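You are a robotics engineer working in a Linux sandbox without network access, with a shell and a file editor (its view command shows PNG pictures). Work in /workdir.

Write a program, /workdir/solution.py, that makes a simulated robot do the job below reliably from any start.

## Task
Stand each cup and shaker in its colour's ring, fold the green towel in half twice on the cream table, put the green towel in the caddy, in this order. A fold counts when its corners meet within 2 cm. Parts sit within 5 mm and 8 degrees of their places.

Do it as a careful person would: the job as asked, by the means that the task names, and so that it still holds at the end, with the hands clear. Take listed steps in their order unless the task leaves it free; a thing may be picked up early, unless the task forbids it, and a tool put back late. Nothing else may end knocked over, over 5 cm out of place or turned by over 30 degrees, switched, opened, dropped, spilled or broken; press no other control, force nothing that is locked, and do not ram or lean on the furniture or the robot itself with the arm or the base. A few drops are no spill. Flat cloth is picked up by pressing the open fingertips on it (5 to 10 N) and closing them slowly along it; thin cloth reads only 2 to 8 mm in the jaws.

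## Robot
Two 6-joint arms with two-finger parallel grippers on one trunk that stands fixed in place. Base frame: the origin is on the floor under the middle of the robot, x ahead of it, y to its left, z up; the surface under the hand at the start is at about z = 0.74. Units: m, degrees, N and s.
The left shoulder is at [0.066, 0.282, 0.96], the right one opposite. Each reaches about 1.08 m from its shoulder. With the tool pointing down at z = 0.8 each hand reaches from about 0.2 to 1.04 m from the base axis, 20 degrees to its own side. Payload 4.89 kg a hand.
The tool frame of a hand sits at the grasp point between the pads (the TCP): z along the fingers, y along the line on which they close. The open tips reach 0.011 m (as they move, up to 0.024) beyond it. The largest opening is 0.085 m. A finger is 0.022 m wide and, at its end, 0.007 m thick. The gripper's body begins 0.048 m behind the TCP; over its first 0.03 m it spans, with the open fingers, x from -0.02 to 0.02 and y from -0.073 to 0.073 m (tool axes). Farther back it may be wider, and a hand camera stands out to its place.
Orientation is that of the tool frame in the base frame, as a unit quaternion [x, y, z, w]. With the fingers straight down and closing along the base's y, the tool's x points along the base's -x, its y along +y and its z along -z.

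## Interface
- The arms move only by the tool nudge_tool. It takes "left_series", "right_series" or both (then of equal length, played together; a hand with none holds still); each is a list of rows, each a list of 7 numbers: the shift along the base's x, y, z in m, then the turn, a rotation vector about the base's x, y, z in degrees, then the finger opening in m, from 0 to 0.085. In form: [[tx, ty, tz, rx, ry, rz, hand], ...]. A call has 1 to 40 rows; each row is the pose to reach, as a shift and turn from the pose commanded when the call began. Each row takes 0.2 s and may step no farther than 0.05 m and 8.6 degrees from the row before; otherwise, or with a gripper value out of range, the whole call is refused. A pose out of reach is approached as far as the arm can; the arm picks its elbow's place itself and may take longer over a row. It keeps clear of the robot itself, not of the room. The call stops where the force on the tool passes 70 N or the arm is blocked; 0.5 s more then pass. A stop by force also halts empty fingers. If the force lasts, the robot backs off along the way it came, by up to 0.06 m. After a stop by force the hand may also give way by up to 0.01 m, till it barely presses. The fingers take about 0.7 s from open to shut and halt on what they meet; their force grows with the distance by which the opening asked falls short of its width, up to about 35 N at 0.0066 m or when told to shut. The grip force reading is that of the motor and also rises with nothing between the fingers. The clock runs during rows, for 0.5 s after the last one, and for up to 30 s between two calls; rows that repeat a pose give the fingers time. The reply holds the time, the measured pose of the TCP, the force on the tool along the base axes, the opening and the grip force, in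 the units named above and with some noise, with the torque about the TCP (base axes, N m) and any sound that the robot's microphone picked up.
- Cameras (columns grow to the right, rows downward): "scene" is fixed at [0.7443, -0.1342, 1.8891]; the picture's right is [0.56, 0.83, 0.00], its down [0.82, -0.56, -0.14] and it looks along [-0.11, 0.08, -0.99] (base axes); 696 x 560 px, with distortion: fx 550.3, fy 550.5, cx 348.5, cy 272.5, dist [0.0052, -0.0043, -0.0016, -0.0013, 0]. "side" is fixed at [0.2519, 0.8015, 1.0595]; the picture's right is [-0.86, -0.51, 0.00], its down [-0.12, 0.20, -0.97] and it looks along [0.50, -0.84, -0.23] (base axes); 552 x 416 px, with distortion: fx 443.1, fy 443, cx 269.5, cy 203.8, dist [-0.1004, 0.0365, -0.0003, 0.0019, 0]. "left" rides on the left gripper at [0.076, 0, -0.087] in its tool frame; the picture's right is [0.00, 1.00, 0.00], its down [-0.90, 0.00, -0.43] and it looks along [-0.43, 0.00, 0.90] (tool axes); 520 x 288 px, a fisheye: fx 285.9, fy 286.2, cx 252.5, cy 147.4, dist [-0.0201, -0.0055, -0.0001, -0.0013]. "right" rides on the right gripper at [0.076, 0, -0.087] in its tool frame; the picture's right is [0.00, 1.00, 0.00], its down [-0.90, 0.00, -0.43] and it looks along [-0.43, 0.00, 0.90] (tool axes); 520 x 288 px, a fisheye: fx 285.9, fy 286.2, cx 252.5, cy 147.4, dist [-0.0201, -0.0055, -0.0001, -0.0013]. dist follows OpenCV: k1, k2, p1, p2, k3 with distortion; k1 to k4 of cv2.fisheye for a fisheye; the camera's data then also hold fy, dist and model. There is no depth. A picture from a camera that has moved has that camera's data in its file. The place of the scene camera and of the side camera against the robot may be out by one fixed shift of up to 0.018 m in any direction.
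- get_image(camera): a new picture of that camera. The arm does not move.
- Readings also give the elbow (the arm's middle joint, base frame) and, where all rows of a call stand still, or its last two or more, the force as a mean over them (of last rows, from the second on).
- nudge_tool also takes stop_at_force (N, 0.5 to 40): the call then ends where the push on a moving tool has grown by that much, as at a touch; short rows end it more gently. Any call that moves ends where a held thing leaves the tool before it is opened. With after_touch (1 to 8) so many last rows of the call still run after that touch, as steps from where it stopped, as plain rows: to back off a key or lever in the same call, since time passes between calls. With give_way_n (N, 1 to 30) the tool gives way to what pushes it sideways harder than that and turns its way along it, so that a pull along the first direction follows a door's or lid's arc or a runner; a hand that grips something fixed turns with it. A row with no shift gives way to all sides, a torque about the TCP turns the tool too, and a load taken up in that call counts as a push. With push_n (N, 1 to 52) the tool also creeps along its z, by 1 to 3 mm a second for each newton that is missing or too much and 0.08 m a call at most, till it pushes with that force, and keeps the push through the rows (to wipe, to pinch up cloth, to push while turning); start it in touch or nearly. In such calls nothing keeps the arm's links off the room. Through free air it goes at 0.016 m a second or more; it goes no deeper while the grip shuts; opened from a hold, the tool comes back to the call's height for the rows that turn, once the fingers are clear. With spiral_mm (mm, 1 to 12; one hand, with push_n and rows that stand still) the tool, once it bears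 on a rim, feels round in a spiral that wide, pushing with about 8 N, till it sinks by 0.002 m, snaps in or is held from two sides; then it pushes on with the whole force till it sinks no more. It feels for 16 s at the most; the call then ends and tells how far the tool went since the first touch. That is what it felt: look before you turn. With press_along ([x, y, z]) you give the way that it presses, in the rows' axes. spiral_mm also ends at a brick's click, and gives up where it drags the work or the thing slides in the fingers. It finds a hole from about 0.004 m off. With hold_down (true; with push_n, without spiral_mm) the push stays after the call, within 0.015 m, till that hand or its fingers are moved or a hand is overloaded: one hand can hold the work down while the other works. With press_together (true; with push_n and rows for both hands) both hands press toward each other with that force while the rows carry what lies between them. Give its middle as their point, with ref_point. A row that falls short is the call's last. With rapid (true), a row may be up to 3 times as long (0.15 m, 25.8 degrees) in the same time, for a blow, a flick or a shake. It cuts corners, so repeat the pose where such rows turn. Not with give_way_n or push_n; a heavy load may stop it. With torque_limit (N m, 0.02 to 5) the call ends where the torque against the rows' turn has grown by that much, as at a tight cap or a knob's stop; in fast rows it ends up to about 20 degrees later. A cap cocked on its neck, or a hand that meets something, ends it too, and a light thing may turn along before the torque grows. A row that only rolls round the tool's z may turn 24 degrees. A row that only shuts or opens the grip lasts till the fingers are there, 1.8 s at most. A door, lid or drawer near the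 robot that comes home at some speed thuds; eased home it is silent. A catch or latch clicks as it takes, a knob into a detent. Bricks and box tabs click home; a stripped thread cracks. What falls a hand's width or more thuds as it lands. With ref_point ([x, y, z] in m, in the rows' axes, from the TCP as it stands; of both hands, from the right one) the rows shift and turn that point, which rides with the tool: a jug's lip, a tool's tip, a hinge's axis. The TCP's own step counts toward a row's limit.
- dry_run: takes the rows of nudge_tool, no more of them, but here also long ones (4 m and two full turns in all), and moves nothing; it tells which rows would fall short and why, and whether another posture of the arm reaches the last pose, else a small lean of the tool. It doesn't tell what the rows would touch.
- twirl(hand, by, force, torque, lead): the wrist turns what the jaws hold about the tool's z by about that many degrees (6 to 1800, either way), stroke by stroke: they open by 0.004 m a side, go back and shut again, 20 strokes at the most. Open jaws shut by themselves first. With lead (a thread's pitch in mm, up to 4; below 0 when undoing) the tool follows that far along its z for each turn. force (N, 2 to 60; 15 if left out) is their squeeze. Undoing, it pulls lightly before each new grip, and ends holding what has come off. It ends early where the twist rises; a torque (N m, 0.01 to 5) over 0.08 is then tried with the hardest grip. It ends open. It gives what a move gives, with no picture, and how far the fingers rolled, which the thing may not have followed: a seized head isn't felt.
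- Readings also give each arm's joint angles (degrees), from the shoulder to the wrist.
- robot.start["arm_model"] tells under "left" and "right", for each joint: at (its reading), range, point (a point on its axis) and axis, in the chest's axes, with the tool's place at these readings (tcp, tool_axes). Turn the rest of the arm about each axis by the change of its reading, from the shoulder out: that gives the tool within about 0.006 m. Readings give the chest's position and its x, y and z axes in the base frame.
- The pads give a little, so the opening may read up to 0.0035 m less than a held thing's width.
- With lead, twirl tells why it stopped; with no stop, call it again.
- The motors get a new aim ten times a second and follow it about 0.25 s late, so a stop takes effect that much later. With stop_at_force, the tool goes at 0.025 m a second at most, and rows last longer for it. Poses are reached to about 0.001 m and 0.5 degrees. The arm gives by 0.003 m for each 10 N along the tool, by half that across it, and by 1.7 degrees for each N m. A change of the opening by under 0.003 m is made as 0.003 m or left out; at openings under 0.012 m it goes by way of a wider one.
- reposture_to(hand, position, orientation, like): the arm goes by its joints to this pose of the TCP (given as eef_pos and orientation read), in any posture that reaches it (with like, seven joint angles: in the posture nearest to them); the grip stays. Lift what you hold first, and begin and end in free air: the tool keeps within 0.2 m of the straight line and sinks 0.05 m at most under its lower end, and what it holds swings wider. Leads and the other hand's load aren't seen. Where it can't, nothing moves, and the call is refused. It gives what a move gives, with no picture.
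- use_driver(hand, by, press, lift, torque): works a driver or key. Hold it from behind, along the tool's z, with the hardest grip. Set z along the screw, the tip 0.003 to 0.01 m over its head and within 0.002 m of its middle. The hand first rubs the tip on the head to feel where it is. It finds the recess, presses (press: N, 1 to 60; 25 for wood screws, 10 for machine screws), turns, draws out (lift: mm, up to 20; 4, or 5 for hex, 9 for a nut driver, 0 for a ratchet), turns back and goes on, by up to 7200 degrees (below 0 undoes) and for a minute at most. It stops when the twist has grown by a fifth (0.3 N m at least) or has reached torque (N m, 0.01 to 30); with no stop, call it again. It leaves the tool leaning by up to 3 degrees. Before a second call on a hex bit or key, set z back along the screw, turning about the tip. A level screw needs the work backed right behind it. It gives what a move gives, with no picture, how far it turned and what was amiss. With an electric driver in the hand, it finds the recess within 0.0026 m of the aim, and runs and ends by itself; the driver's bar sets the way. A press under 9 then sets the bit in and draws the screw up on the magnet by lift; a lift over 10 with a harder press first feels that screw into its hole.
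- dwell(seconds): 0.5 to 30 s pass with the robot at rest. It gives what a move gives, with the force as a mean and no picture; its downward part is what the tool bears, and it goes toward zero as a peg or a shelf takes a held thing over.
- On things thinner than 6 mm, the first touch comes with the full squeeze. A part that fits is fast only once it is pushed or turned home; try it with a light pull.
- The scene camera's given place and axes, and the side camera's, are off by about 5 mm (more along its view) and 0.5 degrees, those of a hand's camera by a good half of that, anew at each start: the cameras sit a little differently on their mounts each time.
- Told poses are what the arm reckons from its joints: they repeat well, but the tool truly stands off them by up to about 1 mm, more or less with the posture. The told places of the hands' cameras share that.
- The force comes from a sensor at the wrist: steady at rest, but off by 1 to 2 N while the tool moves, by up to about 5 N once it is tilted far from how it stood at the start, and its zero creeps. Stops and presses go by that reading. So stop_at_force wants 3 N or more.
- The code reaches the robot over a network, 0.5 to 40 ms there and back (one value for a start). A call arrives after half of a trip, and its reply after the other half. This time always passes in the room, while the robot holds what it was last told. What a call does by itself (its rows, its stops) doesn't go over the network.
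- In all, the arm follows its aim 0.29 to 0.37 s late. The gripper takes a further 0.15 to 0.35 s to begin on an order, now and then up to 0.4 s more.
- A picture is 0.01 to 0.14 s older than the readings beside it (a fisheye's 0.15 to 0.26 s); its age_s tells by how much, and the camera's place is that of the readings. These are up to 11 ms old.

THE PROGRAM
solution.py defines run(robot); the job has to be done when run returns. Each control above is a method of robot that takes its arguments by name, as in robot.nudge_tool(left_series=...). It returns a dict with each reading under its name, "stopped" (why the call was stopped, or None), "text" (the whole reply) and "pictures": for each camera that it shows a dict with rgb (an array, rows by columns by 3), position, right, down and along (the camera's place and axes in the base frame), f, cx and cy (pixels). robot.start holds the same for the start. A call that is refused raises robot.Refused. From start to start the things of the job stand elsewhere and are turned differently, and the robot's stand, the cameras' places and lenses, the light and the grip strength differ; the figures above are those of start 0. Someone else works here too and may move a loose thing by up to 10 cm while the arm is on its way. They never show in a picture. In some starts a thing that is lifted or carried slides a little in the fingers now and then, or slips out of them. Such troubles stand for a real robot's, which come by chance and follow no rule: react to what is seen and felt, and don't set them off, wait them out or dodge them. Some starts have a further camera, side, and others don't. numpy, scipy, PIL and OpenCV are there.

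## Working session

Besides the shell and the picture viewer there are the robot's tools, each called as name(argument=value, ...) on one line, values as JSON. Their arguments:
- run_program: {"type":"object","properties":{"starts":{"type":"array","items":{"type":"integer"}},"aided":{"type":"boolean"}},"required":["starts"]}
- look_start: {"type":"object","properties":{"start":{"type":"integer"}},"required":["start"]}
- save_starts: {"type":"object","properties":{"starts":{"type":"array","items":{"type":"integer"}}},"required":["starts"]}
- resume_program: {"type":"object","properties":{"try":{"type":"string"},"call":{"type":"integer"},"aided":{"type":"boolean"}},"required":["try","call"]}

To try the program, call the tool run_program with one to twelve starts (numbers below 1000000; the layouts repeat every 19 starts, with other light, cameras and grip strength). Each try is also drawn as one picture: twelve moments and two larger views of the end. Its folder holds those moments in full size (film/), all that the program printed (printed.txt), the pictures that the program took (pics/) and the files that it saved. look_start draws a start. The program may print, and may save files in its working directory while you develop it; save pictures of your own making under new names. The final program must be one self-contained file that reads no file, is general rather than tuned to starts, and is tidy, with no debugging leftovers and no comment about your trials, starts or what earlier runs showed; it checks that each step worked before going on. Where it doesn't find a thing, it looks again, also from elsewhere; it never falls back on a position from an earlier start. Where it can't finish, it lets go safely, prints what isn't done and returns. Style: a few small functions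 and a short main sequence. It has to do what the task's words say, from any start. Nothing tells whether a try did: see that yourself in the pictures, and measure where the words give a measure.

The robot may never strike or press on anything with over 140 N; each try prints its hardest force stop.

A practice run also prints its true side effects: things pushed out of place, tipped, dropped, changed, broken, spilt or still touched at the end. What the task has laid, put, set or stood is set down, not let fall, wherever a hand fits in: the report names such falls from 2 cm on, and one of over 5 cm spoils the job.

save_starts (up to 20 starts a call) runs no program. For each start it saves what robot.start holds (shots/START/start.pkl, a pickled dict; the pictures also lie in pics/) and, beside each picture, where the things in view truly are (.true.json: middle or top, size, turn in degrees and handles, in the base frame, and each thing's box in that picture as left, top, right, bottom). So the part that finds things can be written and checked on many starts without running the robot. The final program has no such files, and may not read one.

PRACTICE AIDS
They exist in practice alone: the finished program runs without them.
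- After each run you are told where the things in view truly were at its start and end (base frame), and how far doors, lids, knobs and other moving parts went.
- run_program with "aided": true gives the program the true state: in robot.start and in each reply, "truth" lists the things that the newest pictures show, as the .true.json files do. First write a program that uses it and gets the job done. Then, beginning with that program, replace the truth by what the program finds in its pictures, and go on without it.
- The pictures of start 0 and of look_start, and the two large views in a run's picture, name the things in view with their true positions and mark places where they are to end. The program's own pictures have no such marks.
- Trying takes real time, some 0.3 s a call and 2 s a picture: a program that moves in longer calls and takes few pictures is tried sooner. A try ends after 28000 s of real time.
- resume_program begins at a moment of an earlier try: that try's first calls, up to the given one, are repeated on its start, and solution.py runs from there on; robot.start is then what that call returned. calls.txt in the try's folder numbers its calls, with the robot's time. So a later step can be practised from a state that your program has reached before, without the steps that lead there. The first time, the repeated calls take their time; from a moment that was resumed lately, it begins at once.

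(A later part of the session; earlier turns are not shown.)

run_program(starts=[0,1,2,5,6,7,8,9,10,12,14,16], aided=true)

```text
start 0: the program ran to its end; ended at 394 s after 231 calls; force stops 0; side effects: none; picture: runs/025_start0/film.png
truly, at the start (base frame, m): red picnic cup middle [0.746, 0.391, 0.783], turned -90.0 degrees; yellow picnic cup middle [0.576, 0.391, 0.783], turned -90.0 degrees; blue picnic cup middle [0.885, 0.379, 0.78], turned 60.0 degrees; orange picnic cup middle [0.661, 0.391, 0.783], turned -90.0 degrees; salt shaker middle [0.726, 0.213, 0.756], turned -1.0 degrees; pepper shaker middle [0.842, 0.274, 0.784], turned 76.0 degrees; herb shaker middle [0.576, 0.306, 0.784], turned -90.0 degrees; spice shaker middle [0.778, 0.325, 0.784], turned 13.0 degrees; green towel middle [0.666, 0.052, 0.762], its own corners [[0.666, 0.12, 0.741], [0.765, -0.012, 0.743], [0.693, 0.018, 0.794], [0.605, 0.182, 0.741]], 24% lying open; cream table top [0.639, -0.039, 0.74], turned 90.0 degrees; caddy top [0.642, -0.429, 0.746], turned -90.0 degrees; cup board middle [0.704, 0.351, 0.744], turned -90.0 degrees; caddy middle [0.704, -0.429, 0.758], turned -90.0 degrees; green outlet valve middle [0.689, 0.665, 0.757], turned -90.0 degrees
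truly, at the end (base frame, m): red picnic cup middle [0.746, 0.391, 0.783], turned -90.0 degrees; yellow picnic cup middle [0.576, 0.391, 0.783], turned -90.0 degrees; blue picnic cup middle [0.885, 0.379, 0.78], turned 60.0 degrees; orange picnic cup middle [0.661, 0.391, 0.783], turned -90.0 degrees; salt shaker middle [0.726, 0.213, 0.756], turned -1.0 degrees; pepper shaker middle [0.842, 0.274, 0.784], turned 76.0 degrees; herb shaker middle [0.576, 0.306, 0.784], turned -90.0 degrees; spice shaker middle [0.778, 0.325, 0.784], turned 13.0 degrees; green towel middle [0.564, -0.017, 0.744], its own corners [[0.495, 0.088, 0.745], [0.473, 0.07, 0.752], [0.473, 0.089, 0.745], [0.471, 0.085, 0.741]], 27% lying open; cream table top [0.639, -0.039, 0.74], turned 90.0 degrees; caddy top [0.642, -0.429, 0.746], turned -90.0 degrees; cup board middle [0.704, 0.351, 0.744], turned -90.0 degrees; caddy middle [0.704, -0.429, 0.758], turned -90.0 degrees

start 1: the program ran to its end; ended at 398 s after 229 calls; force stops 0; side effects: none; picture: runs/025_start1/film.png
truly, at the start (base frame, m): red picnic cup middle [0.777, 0.386, 0.783], turned -91.0 degrees; yellow picnic cup middle [0.607, 0.389, 0.783], turned -91.0 degrees; blue picnic cup middle [0.862, 0.384, 0.783], turned -91.0 degrees; orange picnic cup middle [0.698, 0.363, 0.783], turned 80.0 degrees; salt shaker middle [0.691, 0.303, 0.784], turned -91.0 degrees; pepper shaker middle [0.864, 0.27, 0.784], turned -142.0 degrees; herb shaker middle [0.632, 0.297, 0.784], turned -155.0 degrees; spice shaker middle [0.796, 0.312, 0.784], turned 156.0 degrees; green towel middle [0.699, -0.051, 0.763], its own corners [[0.741, 0.027, 0.741], [0.79, -0.123, 0.742], [0.714, -0.108, 0.81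], [0.62, 0.071, 0.742]], 24% lying open; cream table top [0.639, -0.039, 0.74], turned 90.0 degrees; caddy top [0.642, -0.429, 0.746], turned -90.0 degrees; cup board middle [0.734, 0.347, 0.744], turned -91.0 degrees; caddy middle [0.704, -0.429, 0.758], turned -90.0 degrees
truly, at the end (base frame, m): red picnic cup middle [0.777, 0.386, 0.783], turned -91.0 degrees; yellow picnic cup middle [0.607, 0.389, 0.783], turned -91.0 degrees; blue picnic cup middle [0.862, 0.384, 0.783], turned -91.0 degrees; orange picnic cup middle [0.698, 0.363, 0.783], turned 80.0 degrees; salt shaker middle [0.691, 0.303, 0.784], turned -91.0 degrees; pepper shaker middle [0.864, 0.27, 0.784], turned -142.0 degrees; herb shaker middle [0.632, 0.297, 0.784], turned -155.0 degrees; spice shaker middle [0.796, 0.312, 0.784], turned 156.0 degrees; green towel middle [0.551, 0.021, 0.748], its own corners [[0.52, 0.109, 0.749], [0.514, 0.104, 0.745], [0.49, 0.121, 0.741], [0.527, 0.148, 0.756]], 24% lying open; cream table top [0.639, -0.039, 0.74], turned 90.0 degrees; caddy top [0.642, -0.429, 0.746], turned -90.0 degrees; cup board middle [0.734, 0.347, 0.744], turned -91.0 degrees; caddy middle [0.704, -0.429, 0.758], turned -90.0 degrees

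start 2: the program ran to its end; ended at 419 s after 227 calls; force stops 0; side effects: none; picture: runs/025_start2/film.png
truly, at the start (base frame, m): red picnic cup middle [0.702, 0.319, 0.783], turned -93.0 degrees; yellow picnic cup middle [0.532, 0.327, 0.783], turned -93.0 degrees; blue picnic cup middle [0.773, 0.338, 0.783], turned 85.0 degrees; orange picnic cup middle [0.617, 0.323, 0.783], turned -93.0 degrees; salt shaker middle [0.582, 0.249, 0.784], turned -10.0 degrees; pepper shaker middle [0.787, 0.21, 0.784], turned 5.0 degrees; herb shaker middle [0.528, 0.242, 0.784], turned -93.0 degrees; spice shaker middle [0.721, 0.255, 0.784], turned 70.0 degrees; green towel middle [0.665, -0.093, 0.762], its own corners [[0.695, -0.024, 0.741], [0.749, -0.178, 0.744], [0.688, -0.137, 0.783], [0.649, 0.045, 0.741]], 25% lying open; cream table top [0.589, -0.139, 0.74], turned 90.0 degrees; caddy top [0.592, -0.529, 0.746], turned -90.0 degrees; cup board middle [0.658, 0.281, 0.744], turned -93.0 degrees; green outlet valve middle [0.639, 0.565, 0.757], turned -90.0 degrees; chrome valve cover middle [0.709, 0.565, 0.759], turned -90.0 degrees; orange plunger middle [0.844, 0.565, 0.797], turned -90.0 degrees; yellow ball cage middle [0.639, 0.645, 0.759], turned -90.0 degrees
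truly, at the end (base frame, m): red picnic cup middle [0.702, 0.319, 0.783], turned -93.0 degrees; yellow picnic cup middle [0.532, 0.327, 0.783], turned -93.0 degrees; blue picnic cup middle [0.773, 0.338, 0.783], turned 85.0 degrees; orange picnic cup middle [0.617, 0.323, 0.783], turned -93.0 degrees; salt shaker middle [0.582, 0.249, 0.784], turned -10.0 degrees; pepper shaker middle [0.787, 0.21, 0.784], turned 5.0 degrees; herb shaker middle [0.528, 0.242, 0.784], turned -93.0 degrees; spice shaker middle [0.721, 0.255, 0.784], turned 70.0 degrees; green towel middle [0.59, -0.119, 0.745], its own corners [[0.511, -0.058, 0.746], [0.524, -0.029, 0.772], [0.505, -0.012, 0.741], [0.5, -0.012, 0.743]], 26% lying open; cream table top [0.589, -0.139, 0.74], turned 90.0 degrees; caddy top [0.592, -0.529, 0.746], turned -90.0 degrees; cup board middle [0.658, 0.281, 0.744], turned -93.0 degrees; caddy middle [0.654, -0.529, 0.758], turned -90.0 degrees

start 5: the program ran to its end; ended at 412 s after 227 calls; force stops 0; side effects: none; picture: runs/025_start5/film.png
truly, at the start (base frame, m): red picnic cup middle [0.745, 0.447, 0.78], turned -172.0 degrees; yellow picnic cup middle [0.621, 0.416, 0.783], turned 117.0 degrees; blue picnic cup middle [0.842, 0.447, 0.78], turned 84.0 degrees; orange picnic cup middle [0.731, 0.355, 0.783], turned 177.0 degrees; salt shaker middle [0.798, 0.376, 0.784], turned -165.0 degrees; pepper shaker middle [0.803, 0.211, 0.756], turned 1.0 degrees; herb shaker middle [0.482, 0.288, 0.756], turned -90.0 degrees; spice shaker middle [0.737, 0.225, 0.756], turned 2.0 degrees; green towel middle [0.708, -0.006, 0.759], its own corners [[0.734, 0.066, 0.741], [0.815, -0.035, 0.745], [0.74, -0.05, 0.791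], [0.621, 0.097, 0.742]], 24% lying open; cream table top [0.639, -0.039, 0.74], turned 90.0 degrees; caddy top [0.642, -0.429, 0.746], turned -90.0 degrees; cup board middle [0.704, 0.351, 0.744], turned -90.0 degrees; green outlet valve middle [0.689, 0.665, 0.757], turned -90.0 degrees; chrome valve cover middle [0.759, 0.665, 0.759], turned -90.0 degrees
truly, at the end (base frame, m): red picnic cup middle [0.745, 0.447, 0.78], turned -172.0 degrees; yellow picnic cup middle [0.621, 0.416, 0.783], turned 117.0 degrees; blue picnic cup middle [0.842, 0.447, 0.78], turned 84.0 degrees; orange picnic cup middle [0.731, 0.355, 0.783], turned 177.0 degrees; salt shaker middle [0.798, 0.376, 0.784], turned -165.0 degrees; pepper shaker middle [0.803, 0.211, 0.756], turned 1.0 degrees; herb shaker middle [0.482, 0.288, 0.756], turned -90.0 degrees; spice shaker middle [0.737, 0.225, 0.756], turned 2.0 degrees; green towel middle [0.555, -0.048, 0.748], its own corners [[0.61, -0.08, 0.752], [0.468, 0.045, 0.741], [0.49, 0.102, 0.745], [0.436, -0.002, 0.753]], 28% lying open; cream table top [0.639, -0.039, 0.74], turned 90.0 degrees; caddy top [0.642, -0.429, 0.746], turned -90.0 degrees; cup board middle [0.704, 0.351, 0.744], turned -90.0 degrees; caddy middle [0.704, -0.429, 0.758], turned -90.0 degrees

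start 6: the program ran to its end; ended at 422 s after 218 calls; force stops 0; side effects: none; picture: runs/025_start6/film.png
truly, at the start (base frame, m): red picnic cup middle [0.752, 0.282, 0.783], turned 172.0 degrees; yellow picnic cup middle [0.597, 0.222, 0.783], turned -82.0 degrees; blue picnic cup middle [0.849, 0.259, 0.783], turned -82.0 degrees; orange picnic cup middle [0.681, 0.234, 0.783], turned -82.0 degrees; salt shaker middle [0.72, 0.123, 0.784], turned 34.0 degrees; pepper shaker middle [0.877, 0.199, 0.784], turned 68.0 degrees; herb shaker middle [0.78, 0.209, 0.784], turned -1.0 degrees; spice shaker middle [0.812, 0.161, 0.784], turned -55.0 degrees; green towel middle [0.725, -0.101, 0.762], its own corners [[0.782, -0.037, 0.741], [0.8, -0.18, 0.745], [0.739, -0.14, 0.799], [0.705, 0.039, 0.741]], 24% lying open; cream table top [0.639, -0.189, 0.74], turned 90.0 degrees; caddy top [0.642, -0.579, 0.746], turned -90.0 degrees; caddy middle [0.704, -0.579, 0.758], turned -90.0 degrees
truly, at the end (base frame, m): red picnic cup middle [0.752, 0.282, 0.783], turned 172.0 degrees; yellow picnic cup middle [0.597, 0.222, 0.783], turned -82.0 degrees; blue picnic cup middle [0.849, 0.259, 0.783], turned -82.0 degrees; orange picnic cup middle [0.681, 0.234, 0.783], turned -82.0 degrees; salt shaker middle [0.72, 0.123, 0.784], turned 34.0 degrees; pepper shaker middle [0.877, 0.199, 0.784], turned 68.0 degrees; herb shaker middle [0.78, 0.209, 0.784], turned -1.0 degrees; spice shaker middle [0.812, 0.161, 0.784], turned -55.0 degrees; green towel middle [0.583, -0.173, 0.746], its own corners [[0.52, -0.082, 0.75], [0.505, -0.098, 0.744], [0.493, -0.061, 0.745], [0.506, -0.059, 0.744]], 27% lying open; cream table top [0.639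, -0.189, 0.74], turned 90.0 degrees; caddy top [0.642, -0.579, 0.746], turned -90.0 degrees; cup board middle [0.729, 0.201, 0.744], turned -82.0 degrees; caddy middle [0.704, -0.579, 0.758], turned -90.0 degrees

start 7: the program ran to its end; ended at 370 s after 224 calls; force stops 0; side effects: none; picture: runs/025_start7/film.png
truly, at the start (base frame, m): red picnic cup middle [0.701, 0.466, 0.783], turned 30.0 degrees; yellow picnic cup middle [0.526, 0.441, 0.783], turned -90.0 degrees; blue picnic cup middle [0.831, 0.431, 0.781], turned 49.0 degrees; orange picnic cup middle [0.612, 0.495, 0.78], turned -111.0 degrees; salt shaker middle [0.686, 0.332, 0.784], turned -58.0 degrees; pepper shaker middle [0.775, 0.266, 0.756], turned 180.0 degrees; herb shaker middle [0.544, 0.374, 0.784], turned -179.0 degrees; spice shaker middle [0.694, 0.39, 0.784], turned -166.0 degrees; green towel middle [0.692, 0.011, 0.76], its own corners [[0.713, 0.078, 0.746], [0.797, -0.039, 0.744], [0.724, -0.025, 0.786], [0.614, 0.132, 0.741]], 26% lying open; cream table top [0.589, 0.011, 0.74], turned 90.0 degrees; caddy top [0.592, -0.379, 0.746], turned -90.0 degrees; cup board middle [0.654, 0.401, 0.744], turned -90.0 degrees; caddy middle [0.654, -0.379, 0.758], turned -90.0 degrees
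truly, at the end (base frame, m): red picnic cup middle [0.701, 0.466, 0.783], turned 30.0 degrees; yellow picnic cup middle [0.526, 0.441, 0.783], turned -90.0 degrees; blue picnic cup middle [0.831, 0.431, 0.781], turned 49.0 degrees; orange picnic cup middle [0.612, 0.495, 0.78], turned -111.0 degrees; salt shaker middle [0.686, 0.332, 0.784], turned -58.0 degrees; pepper shaker middle [0.775, 0.266, 0.756], turned 180.0 degrees; herb shaker middle [0.544, 0.374, 0.784], turned -179.0 degrees; spice shaker middle [0.694, 0.39, 0.784], turned -166.0 degrees; green towel middle [0.536, 0.027, 0.745], its own corners [[0.344, -0.016, 0.743], [0.373, 0.023, 0.748], [0.543, 0.194, 0.741], [0.576, 0.224, 0.741]], 49% lying open; cream table top [0.589, 0.011, 0.74], turned 90.0 degrees; caddy top [0.592, -0.379, 0.746], turned -90.0 degrees; cup board middle [0.654, 0.401, 0.744], turned -90.0 degrees; caddy middle [0.654, -0.379, 0.758], turned -90.0 degrees

start 8: the program ran to its end; ended at 402 s after 245 calls; force stops 0; side effects: none; picture: runs/025_start8/film.png
truly, at the start (base frame, m): red picnic cup middle [0.793, 0.394, 0.783], turned -7.0 degrees; yellow picnic cup middle [0.574, 0.413, 0.783], turned -13.0 degrees; blue picnic cup middle [0.868, 0.376, 0.783], turned -178.0 degrees; orange picnic cup middle [0.665, 0.443, 0.781], turned 66.0 degrees; salt shaker middle [0.627, 0.296, 0.784], turned 58.0 degrees; pepper shaker middle [0.831, 0.306, 0.784], turned -90.0 degrees; herb shaker middle [0.576, 0.306, 0.784], turned -90.0 degrees; spice shaker middle [0.759, 0.219, 0.756], turned -1.0 degrees; green towel middle [0.685, -0.034, 0.762], its own corners [[0.723, 0.029, 0.747], [0.756, -0.122, 0.742], [0.687, -0.1, 0.801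], [0.649, 0.121, 0.741]], 24% lying open; cream table top [0.639, -0.039, 0.74], turned 90.0 degrees; caddy top [0.642, -0.429, 0.746], turned -90.0 degrees; cup board middle [0.704, 0.351, 0.744], turned -90.0 degrees; caddy middle [0.704, -0.429, 0.758], turned -90.0 degrees
truly, at the end (base frame, m): red picnic cup middle [0.793, 0.394, 0.783], turned -7.0 degrees; yellow picnic cup middle [0.574, 0.413, 0.783], turned -13.0 degrees; blue picnic cup middle [0.868, 0.376, 0.783], turned -178.0 degrees; orange picnic cup middle [0.665, 0.443, 0.781], turned 66.0 degrees; salt shaker middle [0.627, 0.296, 0.784], turned 58.0 degrees; pepper shaker middle [0.831, 0.306, 0.784], turned -90.0 degrees; herb shaker middle [0.576, 0.306, 0.784], turned -90.0 degrees; spice shaker middle [0.759, 0.219, 0.756], turned -1.0 degrees; green towel middle [0.58, -0.02, 0.746], its own corners [[0.488, 0.066, 0.744], [0.498, 0.063, 0.753], [0.504, 0.084, 0.741], [0.482, 0.081, 0.75]], 26% lying open; cream table top [0.639, -0.039, 0.74], turned 90.0 degrees; caddy top [0.642, -0.429, 0.746], turned -90.0 degrees; cup board middle [0.704, 0.351, 0.744], turned -90.0 degrees; caddy middle [0.704, -0.429, 0.758], turned -90.0 degrees

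start 9: the program ran to its end; ended at 354 s after 198 calls; force stops 0; side effects: none; picture: runs/025_start9/film.png
truly, at the start (base frame, m): red picnic cup middle [0.695, 0.433, 0.783], turned -87.0 degrees; yellow picnic cup middle [0.525, 0.425, 0.783], turned -87.0 degrees; blue picnic cup middle [0.829, 0.475, 0.781], turned 171.0 degrees; orange picnic cup middle [0.603, 0.463, 0.783], turned -147.0 degrees; salt shaker middle [0.583, 0.34, 0.784], turned 91.0 degrees; pepper shaker middle [0.805, 0.372, 0.784], turned -115.0 degrees; herb shaker middle [0.529, 0.34, 0.784], turned -87.0 degrees; spice shaker middle [0.666, 0.344, 0.784], turned 165.0 degrees; green towel middle [0.657, 0.007, 0.762], its own corners [[0.661, 0.093, 0.741], [0.773, -0.023, 0.744], [0.706, -0.024, 0.791], [0.544, 0.117, 0.741]], 25% lying open; cream table top [0.589, 0.011, 0.74], turned 90.0 degrees; caddy top [0.592, -0.379, 0.746], turned -90.0 degrees; cup board middle [0.655, 0.391, 0.744], turned -87.0 degrees; green outlet valve middle [0.639, 0.715, 0.757], turned -90.0 degrees; chrome valve cover middle [0.709, 0.715, 0.759], turned -90.0 degrees
truly, at the end (base frame, m): red picnic cup middle [0.695, 0.433, 0.783], turned -87.0 degrees; yellow picnic cup middle [0.525, 0.425, 0.783], turned -87.0 degrees; blue picnic cup middle [0.829, 0.475, 0.781], turned 171.0 degrees; orange picnic cup middle [0.603, 0.463, 0.783], turned -147.0 degrees; salt shaker middle [0.583, 0.34, 0.784], turned 91.0 degrees; pepper shaker middle [0.805, 0.372, 0.784], turned -115.0 degrees; herb shaker middle [0.529, 0.34, 0.784], turned -87.0 degrees; spice shaker middle [0.666, 0.344, 0.784], turned 165.0 degrees; green towel middle [0.552, 0.072, 0.742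], its own corners [[0.351, 0.06, 0.747], [0.366, 0.056, 0.746], [0.584, 0.243, 0.747], [0.61, 0.267, 0.741]], 51% lying open; cream table top [0.589, 0.011, 0.74], turned 90.0 degrees; caddy top [0.592, -0.379, 0.746], turned -90.0 degrees; cup board middle [0.655, 0.391, 0.744], turned -87.0 degrees; caddy middle [0.654, -0.379, 0.758], turned -90.0 degrees

start 10: the program ran to its end; ended at 319 s after 150 calls; force stops 0; side effects: none; picture: runs/025_start10/film.png
truly, at the start (base frame, m): red picnic cup middle [0.695, 0.442, 0.783], turned -90.0 degrees; yellow picnic cup middle [0.525, 0.441, 0.783], turned -90.0 degrees; blue picnic cup middle [0.789, 0.471, 0.783], turned -133.0 degrees; orange picnic cup middle [0.61, 0.441, 0.783], turned -90.0 degrees; salt shaker middle [0.882, 0.325, 0.756], turned -93.0 degrees; pepper shaker middle [0.717, 0.382, 0.784], turned -81.0 degrees; herb shaker middle [0.526, 0.356, 0.784], turned -90.0 degrees; spice shaker middle [0.649, 0.272, 0.756], turned -1.0 degrees; green towel middle [0.649, 0.016, 0.761], its own corners [[0.634, 0.098, 0.741], [0.758, -0.014, 0.744], [0.685, -0.003, 0.789], [0.543, 0.124, 0.741]], 24% lying open; cream table top [0.589, 0.011, 0.74], turned 90.0 degrees; caddy top [0.592, -0.379, 0.746], turned -90.0 degrees; cup board middle [0.654, 0.401, 0.744], turned -90.0 degrees; chrome valve cover middle [0.709, 0.715, 0.759], turned -90.0 degrees; green outlet valve middle [0.639, 0.715, 0.757], turned -90.0 degrees; caddy middle [0.654, -0.379, 0.758], turned -90.0 degrees; orange plunger middle [0.844, 0.715, 0.797], turned -90.0 degrees
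truly, at the end (base frame, m): red picnic cup middle [0.695, 0.442, 0.783], turned -90.0 degrees; yellow picnic cup middle [0.525, 0.441, 0.783], turned -90.0 degrees; blue picnic cup middle [0.789, 0.471, 0.783], turned -133.0 degrees; orange picnic cup middle [0.61, 0.441, 0.783], turned -90.0 degrees; salt shaker middle [0.882, 0.325, 0.756], turned -93.0 degrees; pepper shaker middle [0.717, 0.382, 0.784], turned -81.0 degrees; herb shaker middle [0.526, 0.356, 0.784], turned -90.0 degrees; spice shaker middle [0.705, 0.271, 0.756], turned 179.0 degrees; green towel middle [0.626, 0.022, 0.745], its own corners [[0.857, -0.064, 0.742], [0.41, -0.099, 0.741], [0.379, 0.158, 0.741], [0.853, 0.176, 0.742]], 78% lying open; cream table top [0.589, 0.011, 0.74], turned 90.0 degrees; caddy top [0.592, -0.379, 0.746], turned -90.0 degrees; cup board middle [0.654, 0.401, 0.744], turned -90.0 degrees; caddy middle [0.654, -0.379, 0.758], turned -90.0 degrees

start 12: the program ran to its end; ended at 360 s after 197 calls; force stops 0; side effects: none; picture: runs/025_start12/film.png
truly, at the start (base frame, m): red picnic cup middle [0.8, 0.398, 0.78], turned -50.0 degrees; yellow picnic cup middle [0.628, 0.36, 0.783], turned 76.0 degrees; blue picnic cup middle [0.881, 0.341, 0.783], turned -90.0 degrees; orange picnic cup middle [0.711, 0.341, 0.783], turned -90.0 degrees; salt shaker middle [0.68, 0.251, 0.784], turned -15.0 degrees; pepper shaker middle [0.975, 0.248, 0.756], turned -94.0 degrees; herb shaker middle [0.746, 0.168, 0.756], turned 1.0 degrees; spice shaker middle [0.809, 0.238, 0.784], turned -72.0 degrees; green towel middle [0.794, -0.071, 0.762], its own corners [[0.839, -0.006, 0.751], [0.891, -0.137, 0.744], [0.8, -0.131, 0.821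], [0.712, 0.065, 0.741]], 27% lying open; cream table top [0.689, -0.089, 0.74], turned 90.0 degrees; caddy top [0.692, -0.479, 0.746], turned -90.0 degrees; cup board middle [0.754, 0.301, 0.744], turned -90.0 degrees; green outlet valve middle [0.739, 0.615, 0.757], turned -90.0 degrees
truly, at the end (base frame, m): red picnic cup middle [0.8, 0.398, 0.78], turned -50.0 degrees; yellow picnic cup middle [0.628, 0.36, 0.783], turned 76.0 degrees; blue picnic cup middle [0.881, 0.341, 0.783], turned -90.0 degrees; orange picnic cup middle [0.711, 0.341, 0.783], turned -90.0 degrees; salt shaker middle [0.68, 0.251, 0.784], turned -15.0 degrees; pepper shaker middle [0.975, 0.248, 0.756], turned -94.0 degrees; herb shaker middle [0.746, 0.168, 0.756], turned 1.0 degrees; spice shaker middle [0.809, 0.238, 0.784], turned -72.0 degrees; green towel middle [0.589, -0.021, 0.745], its own corners [[0.419, -0.049, 0.744], [0.396, -0.07, 0.741], [0.633, 0.165, 0.746], [0.6, 0.137, 0.75]], 48% lying open; cream table top [0.689, -0.089, 0.74], turned 90.0 degrees; caddy top [0.692, -0.479, 0.746], turned -90.0 degrees; cup board middle [0.754, 0.301, 0.744], turned -90.0 degrees

start 14: the program ran to its end; ended at 369 s after 174 calls; force stops 0; side effects: none; picture: runs/025_start14/film.png
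truly, at the start (base frame, m): red picnic cup middle [0.851, 0.435, 0.78], turned -95.0 degrees; yellow picnic cup middle [0.632, 0.379, 0.783], turned -90.0 degrees; blue picnic cup middle [0.923, 0.336, 0.783], turned 165.0 degrees; orange picnic cup middle [0.717, 0.379, 0.783], turned -90.0 degrees; salt shaker middle [0.843, 0.334, 0.784], turned -51.0 degrees; pepper shaker middle [0.853, 0.265, 0.784], turned 49.0 degrees; herb shaker middle [0.647, 0.281, 0.784], turned -128.0 degrees; spice shaker middle [0.778, 0.303, 0.784], turned 177.0 degrees; green towel middle [0.713, -0.018, 0.763], its own corners [[0.761, 0.041, 0.748], [0.789, -0.111, 0.743], [0.644, -0.105, 0.741], [0.691, 0.13, 0.741]], 27% lying open; cream table top [0.689, -0.039, 0.74], turned 90.0 degrees; caddy top [0.692, -0.429, 0.746], turned -90.0 degrees; cup board middle [0.76, 0.339, 0.744], turned -90.0 degrees; green outlet valve middle [0.739, 0.665, 0.757], turned -90.0 degrees; caddy middle [0.754, -0.429, 0.758], turned -90.0 degrees
truly, at the end (base frame, m): red picnic cup middle [0.851, 0.435, 0.78], turned -95.0 degrees; yellow picnic cup middle [0.632, 0.379, 0.783], turned -90.0 degrees; blue picnic cup middle [0.923, 0.336, 0.783], turned 165.0 degrees; orange picnic cup middle [0.717, 0.379, 0.783], turned -90.0 degrees; salt shaker middle [0.843, 0.334, 0.784], turned -51.0 degrees; pepper shaker middle [0.853, 0.265, 0.784], turned 49.0 degrees; herb shaker middle [0.647, 0.281, 0.784], turned -128.0 degrees; spice shaker middle [0.778, 0.303, 0.784], turned 177.0 degrees; green towel middle [0.63, -0.02, 0.745], its own corners [[0.496, -0.098, 0.741], [0.841, -0.148, 0.753], [0.843, 0.117, 0.764], [0.397, 0.138, 0.741]], 77% lying open; cream table top [0.689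, -0.039, 0.74], turned 90.0 degrees; caddy top [0.692, -0.429, 0.746], turned -90.0 degrees; cup board middle [0.76, 0.339, 0.744], turned -90.0 degrees; caddy middle [0.754, -0.429, 0.758], turned -90.0 degrees

start 16: the program ran to its end; ended at 336 s after 170 calls; force stops 0; side effects: none; picture: runs/025_start16/film.png
truly, at the start (base frame, m): red picnic cup middle [0.808, 0.441, 0.783], turned -93.0 degrees; yellow picnic cup middle [0.643, 0.475, 0.783], turned 62.0 degrees; blue picnic cup middle [0.886, 0.468, 0.783], turned 85.0 degrees; orange picnic cup middle [0.723, 0.445, 0.783], turned -93.0 degrees; salt shaker middle [0.604, 0.344, 0.784], turned 178.0 degrees; pepper shaker middle [0.901, 0.324, 0.784], turned -94.0 degrees; herb shaker middle [0.668, 0.385, 0.784], turned -135.0 degrees; spice shaker middle [0.749, 0.356, 0.784], turned 178.0 degrees; green towel middle [0.728, 0.09, 0.761], its own corners [[0.751, 0.156, 0.741], [0.797, -0.001, 0.744], [0.744, 0.038, 0.791], [0.709, 0.222, 0.741]], 23% lying open; cream table top [0.689, 0.011, 0.74], turned 90.0 degrees; caddy top [0.692, -0.379, 0.746], turned -90.0 degrees; cup board middle [0.764, 0.403, 0.744], turned -93.0 degrees; green outlet valve middle [0.739, 0.715, 0.757], turned -90.0 degrees; chrome valve cover middle [0.809, 0.715, 0.759], turned -90.0 degrees
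truly, at the end (base frame, m): red picnic cup middle [0.808, 0.441, 0.783], turned -93.0 degrees; yellow picnic cup middle [0.643, 0.475, 0.783], turned 62.0 degrees; blue picnic cup middle [0.886, 0.468, 0.783], turned 85.0 degrees; orange picnic cup middle [0.723, 0.445, 0.783], turned -93.0 degrees; salt shaker middle [0.604, 0.344, 0.784], turned 178.0 degrees; pepper shaker middle [0.901, 0.324, 0.784], turned -94.0 degrees; herb shaker middle [0.668, 0.385, 0.784], turned -135.0 degrees; spice shaker middle [0.749, 0.356, 0.784], turned 178.0 degrees; green towel middle [0.674, 0.014, 0.744], its own corners [[0.908, -0.103, 0.743], [0.595, -0.019, 0.741], [0.406, 0.122, 0.744], [0.866, 0.202, 0.756]], 82% lying open; cream table top [0.689, 0.011, 0.74], turned 90.0 degrees; caddy top [0.692, -0.379, 0.746], turned -90.0 degrees; cup board middle [0.764, 0.403, 0.744], turned -93.0 degrees; caddy middle [0.754, -0.379, 0.758], turned -90.0 degrees
```

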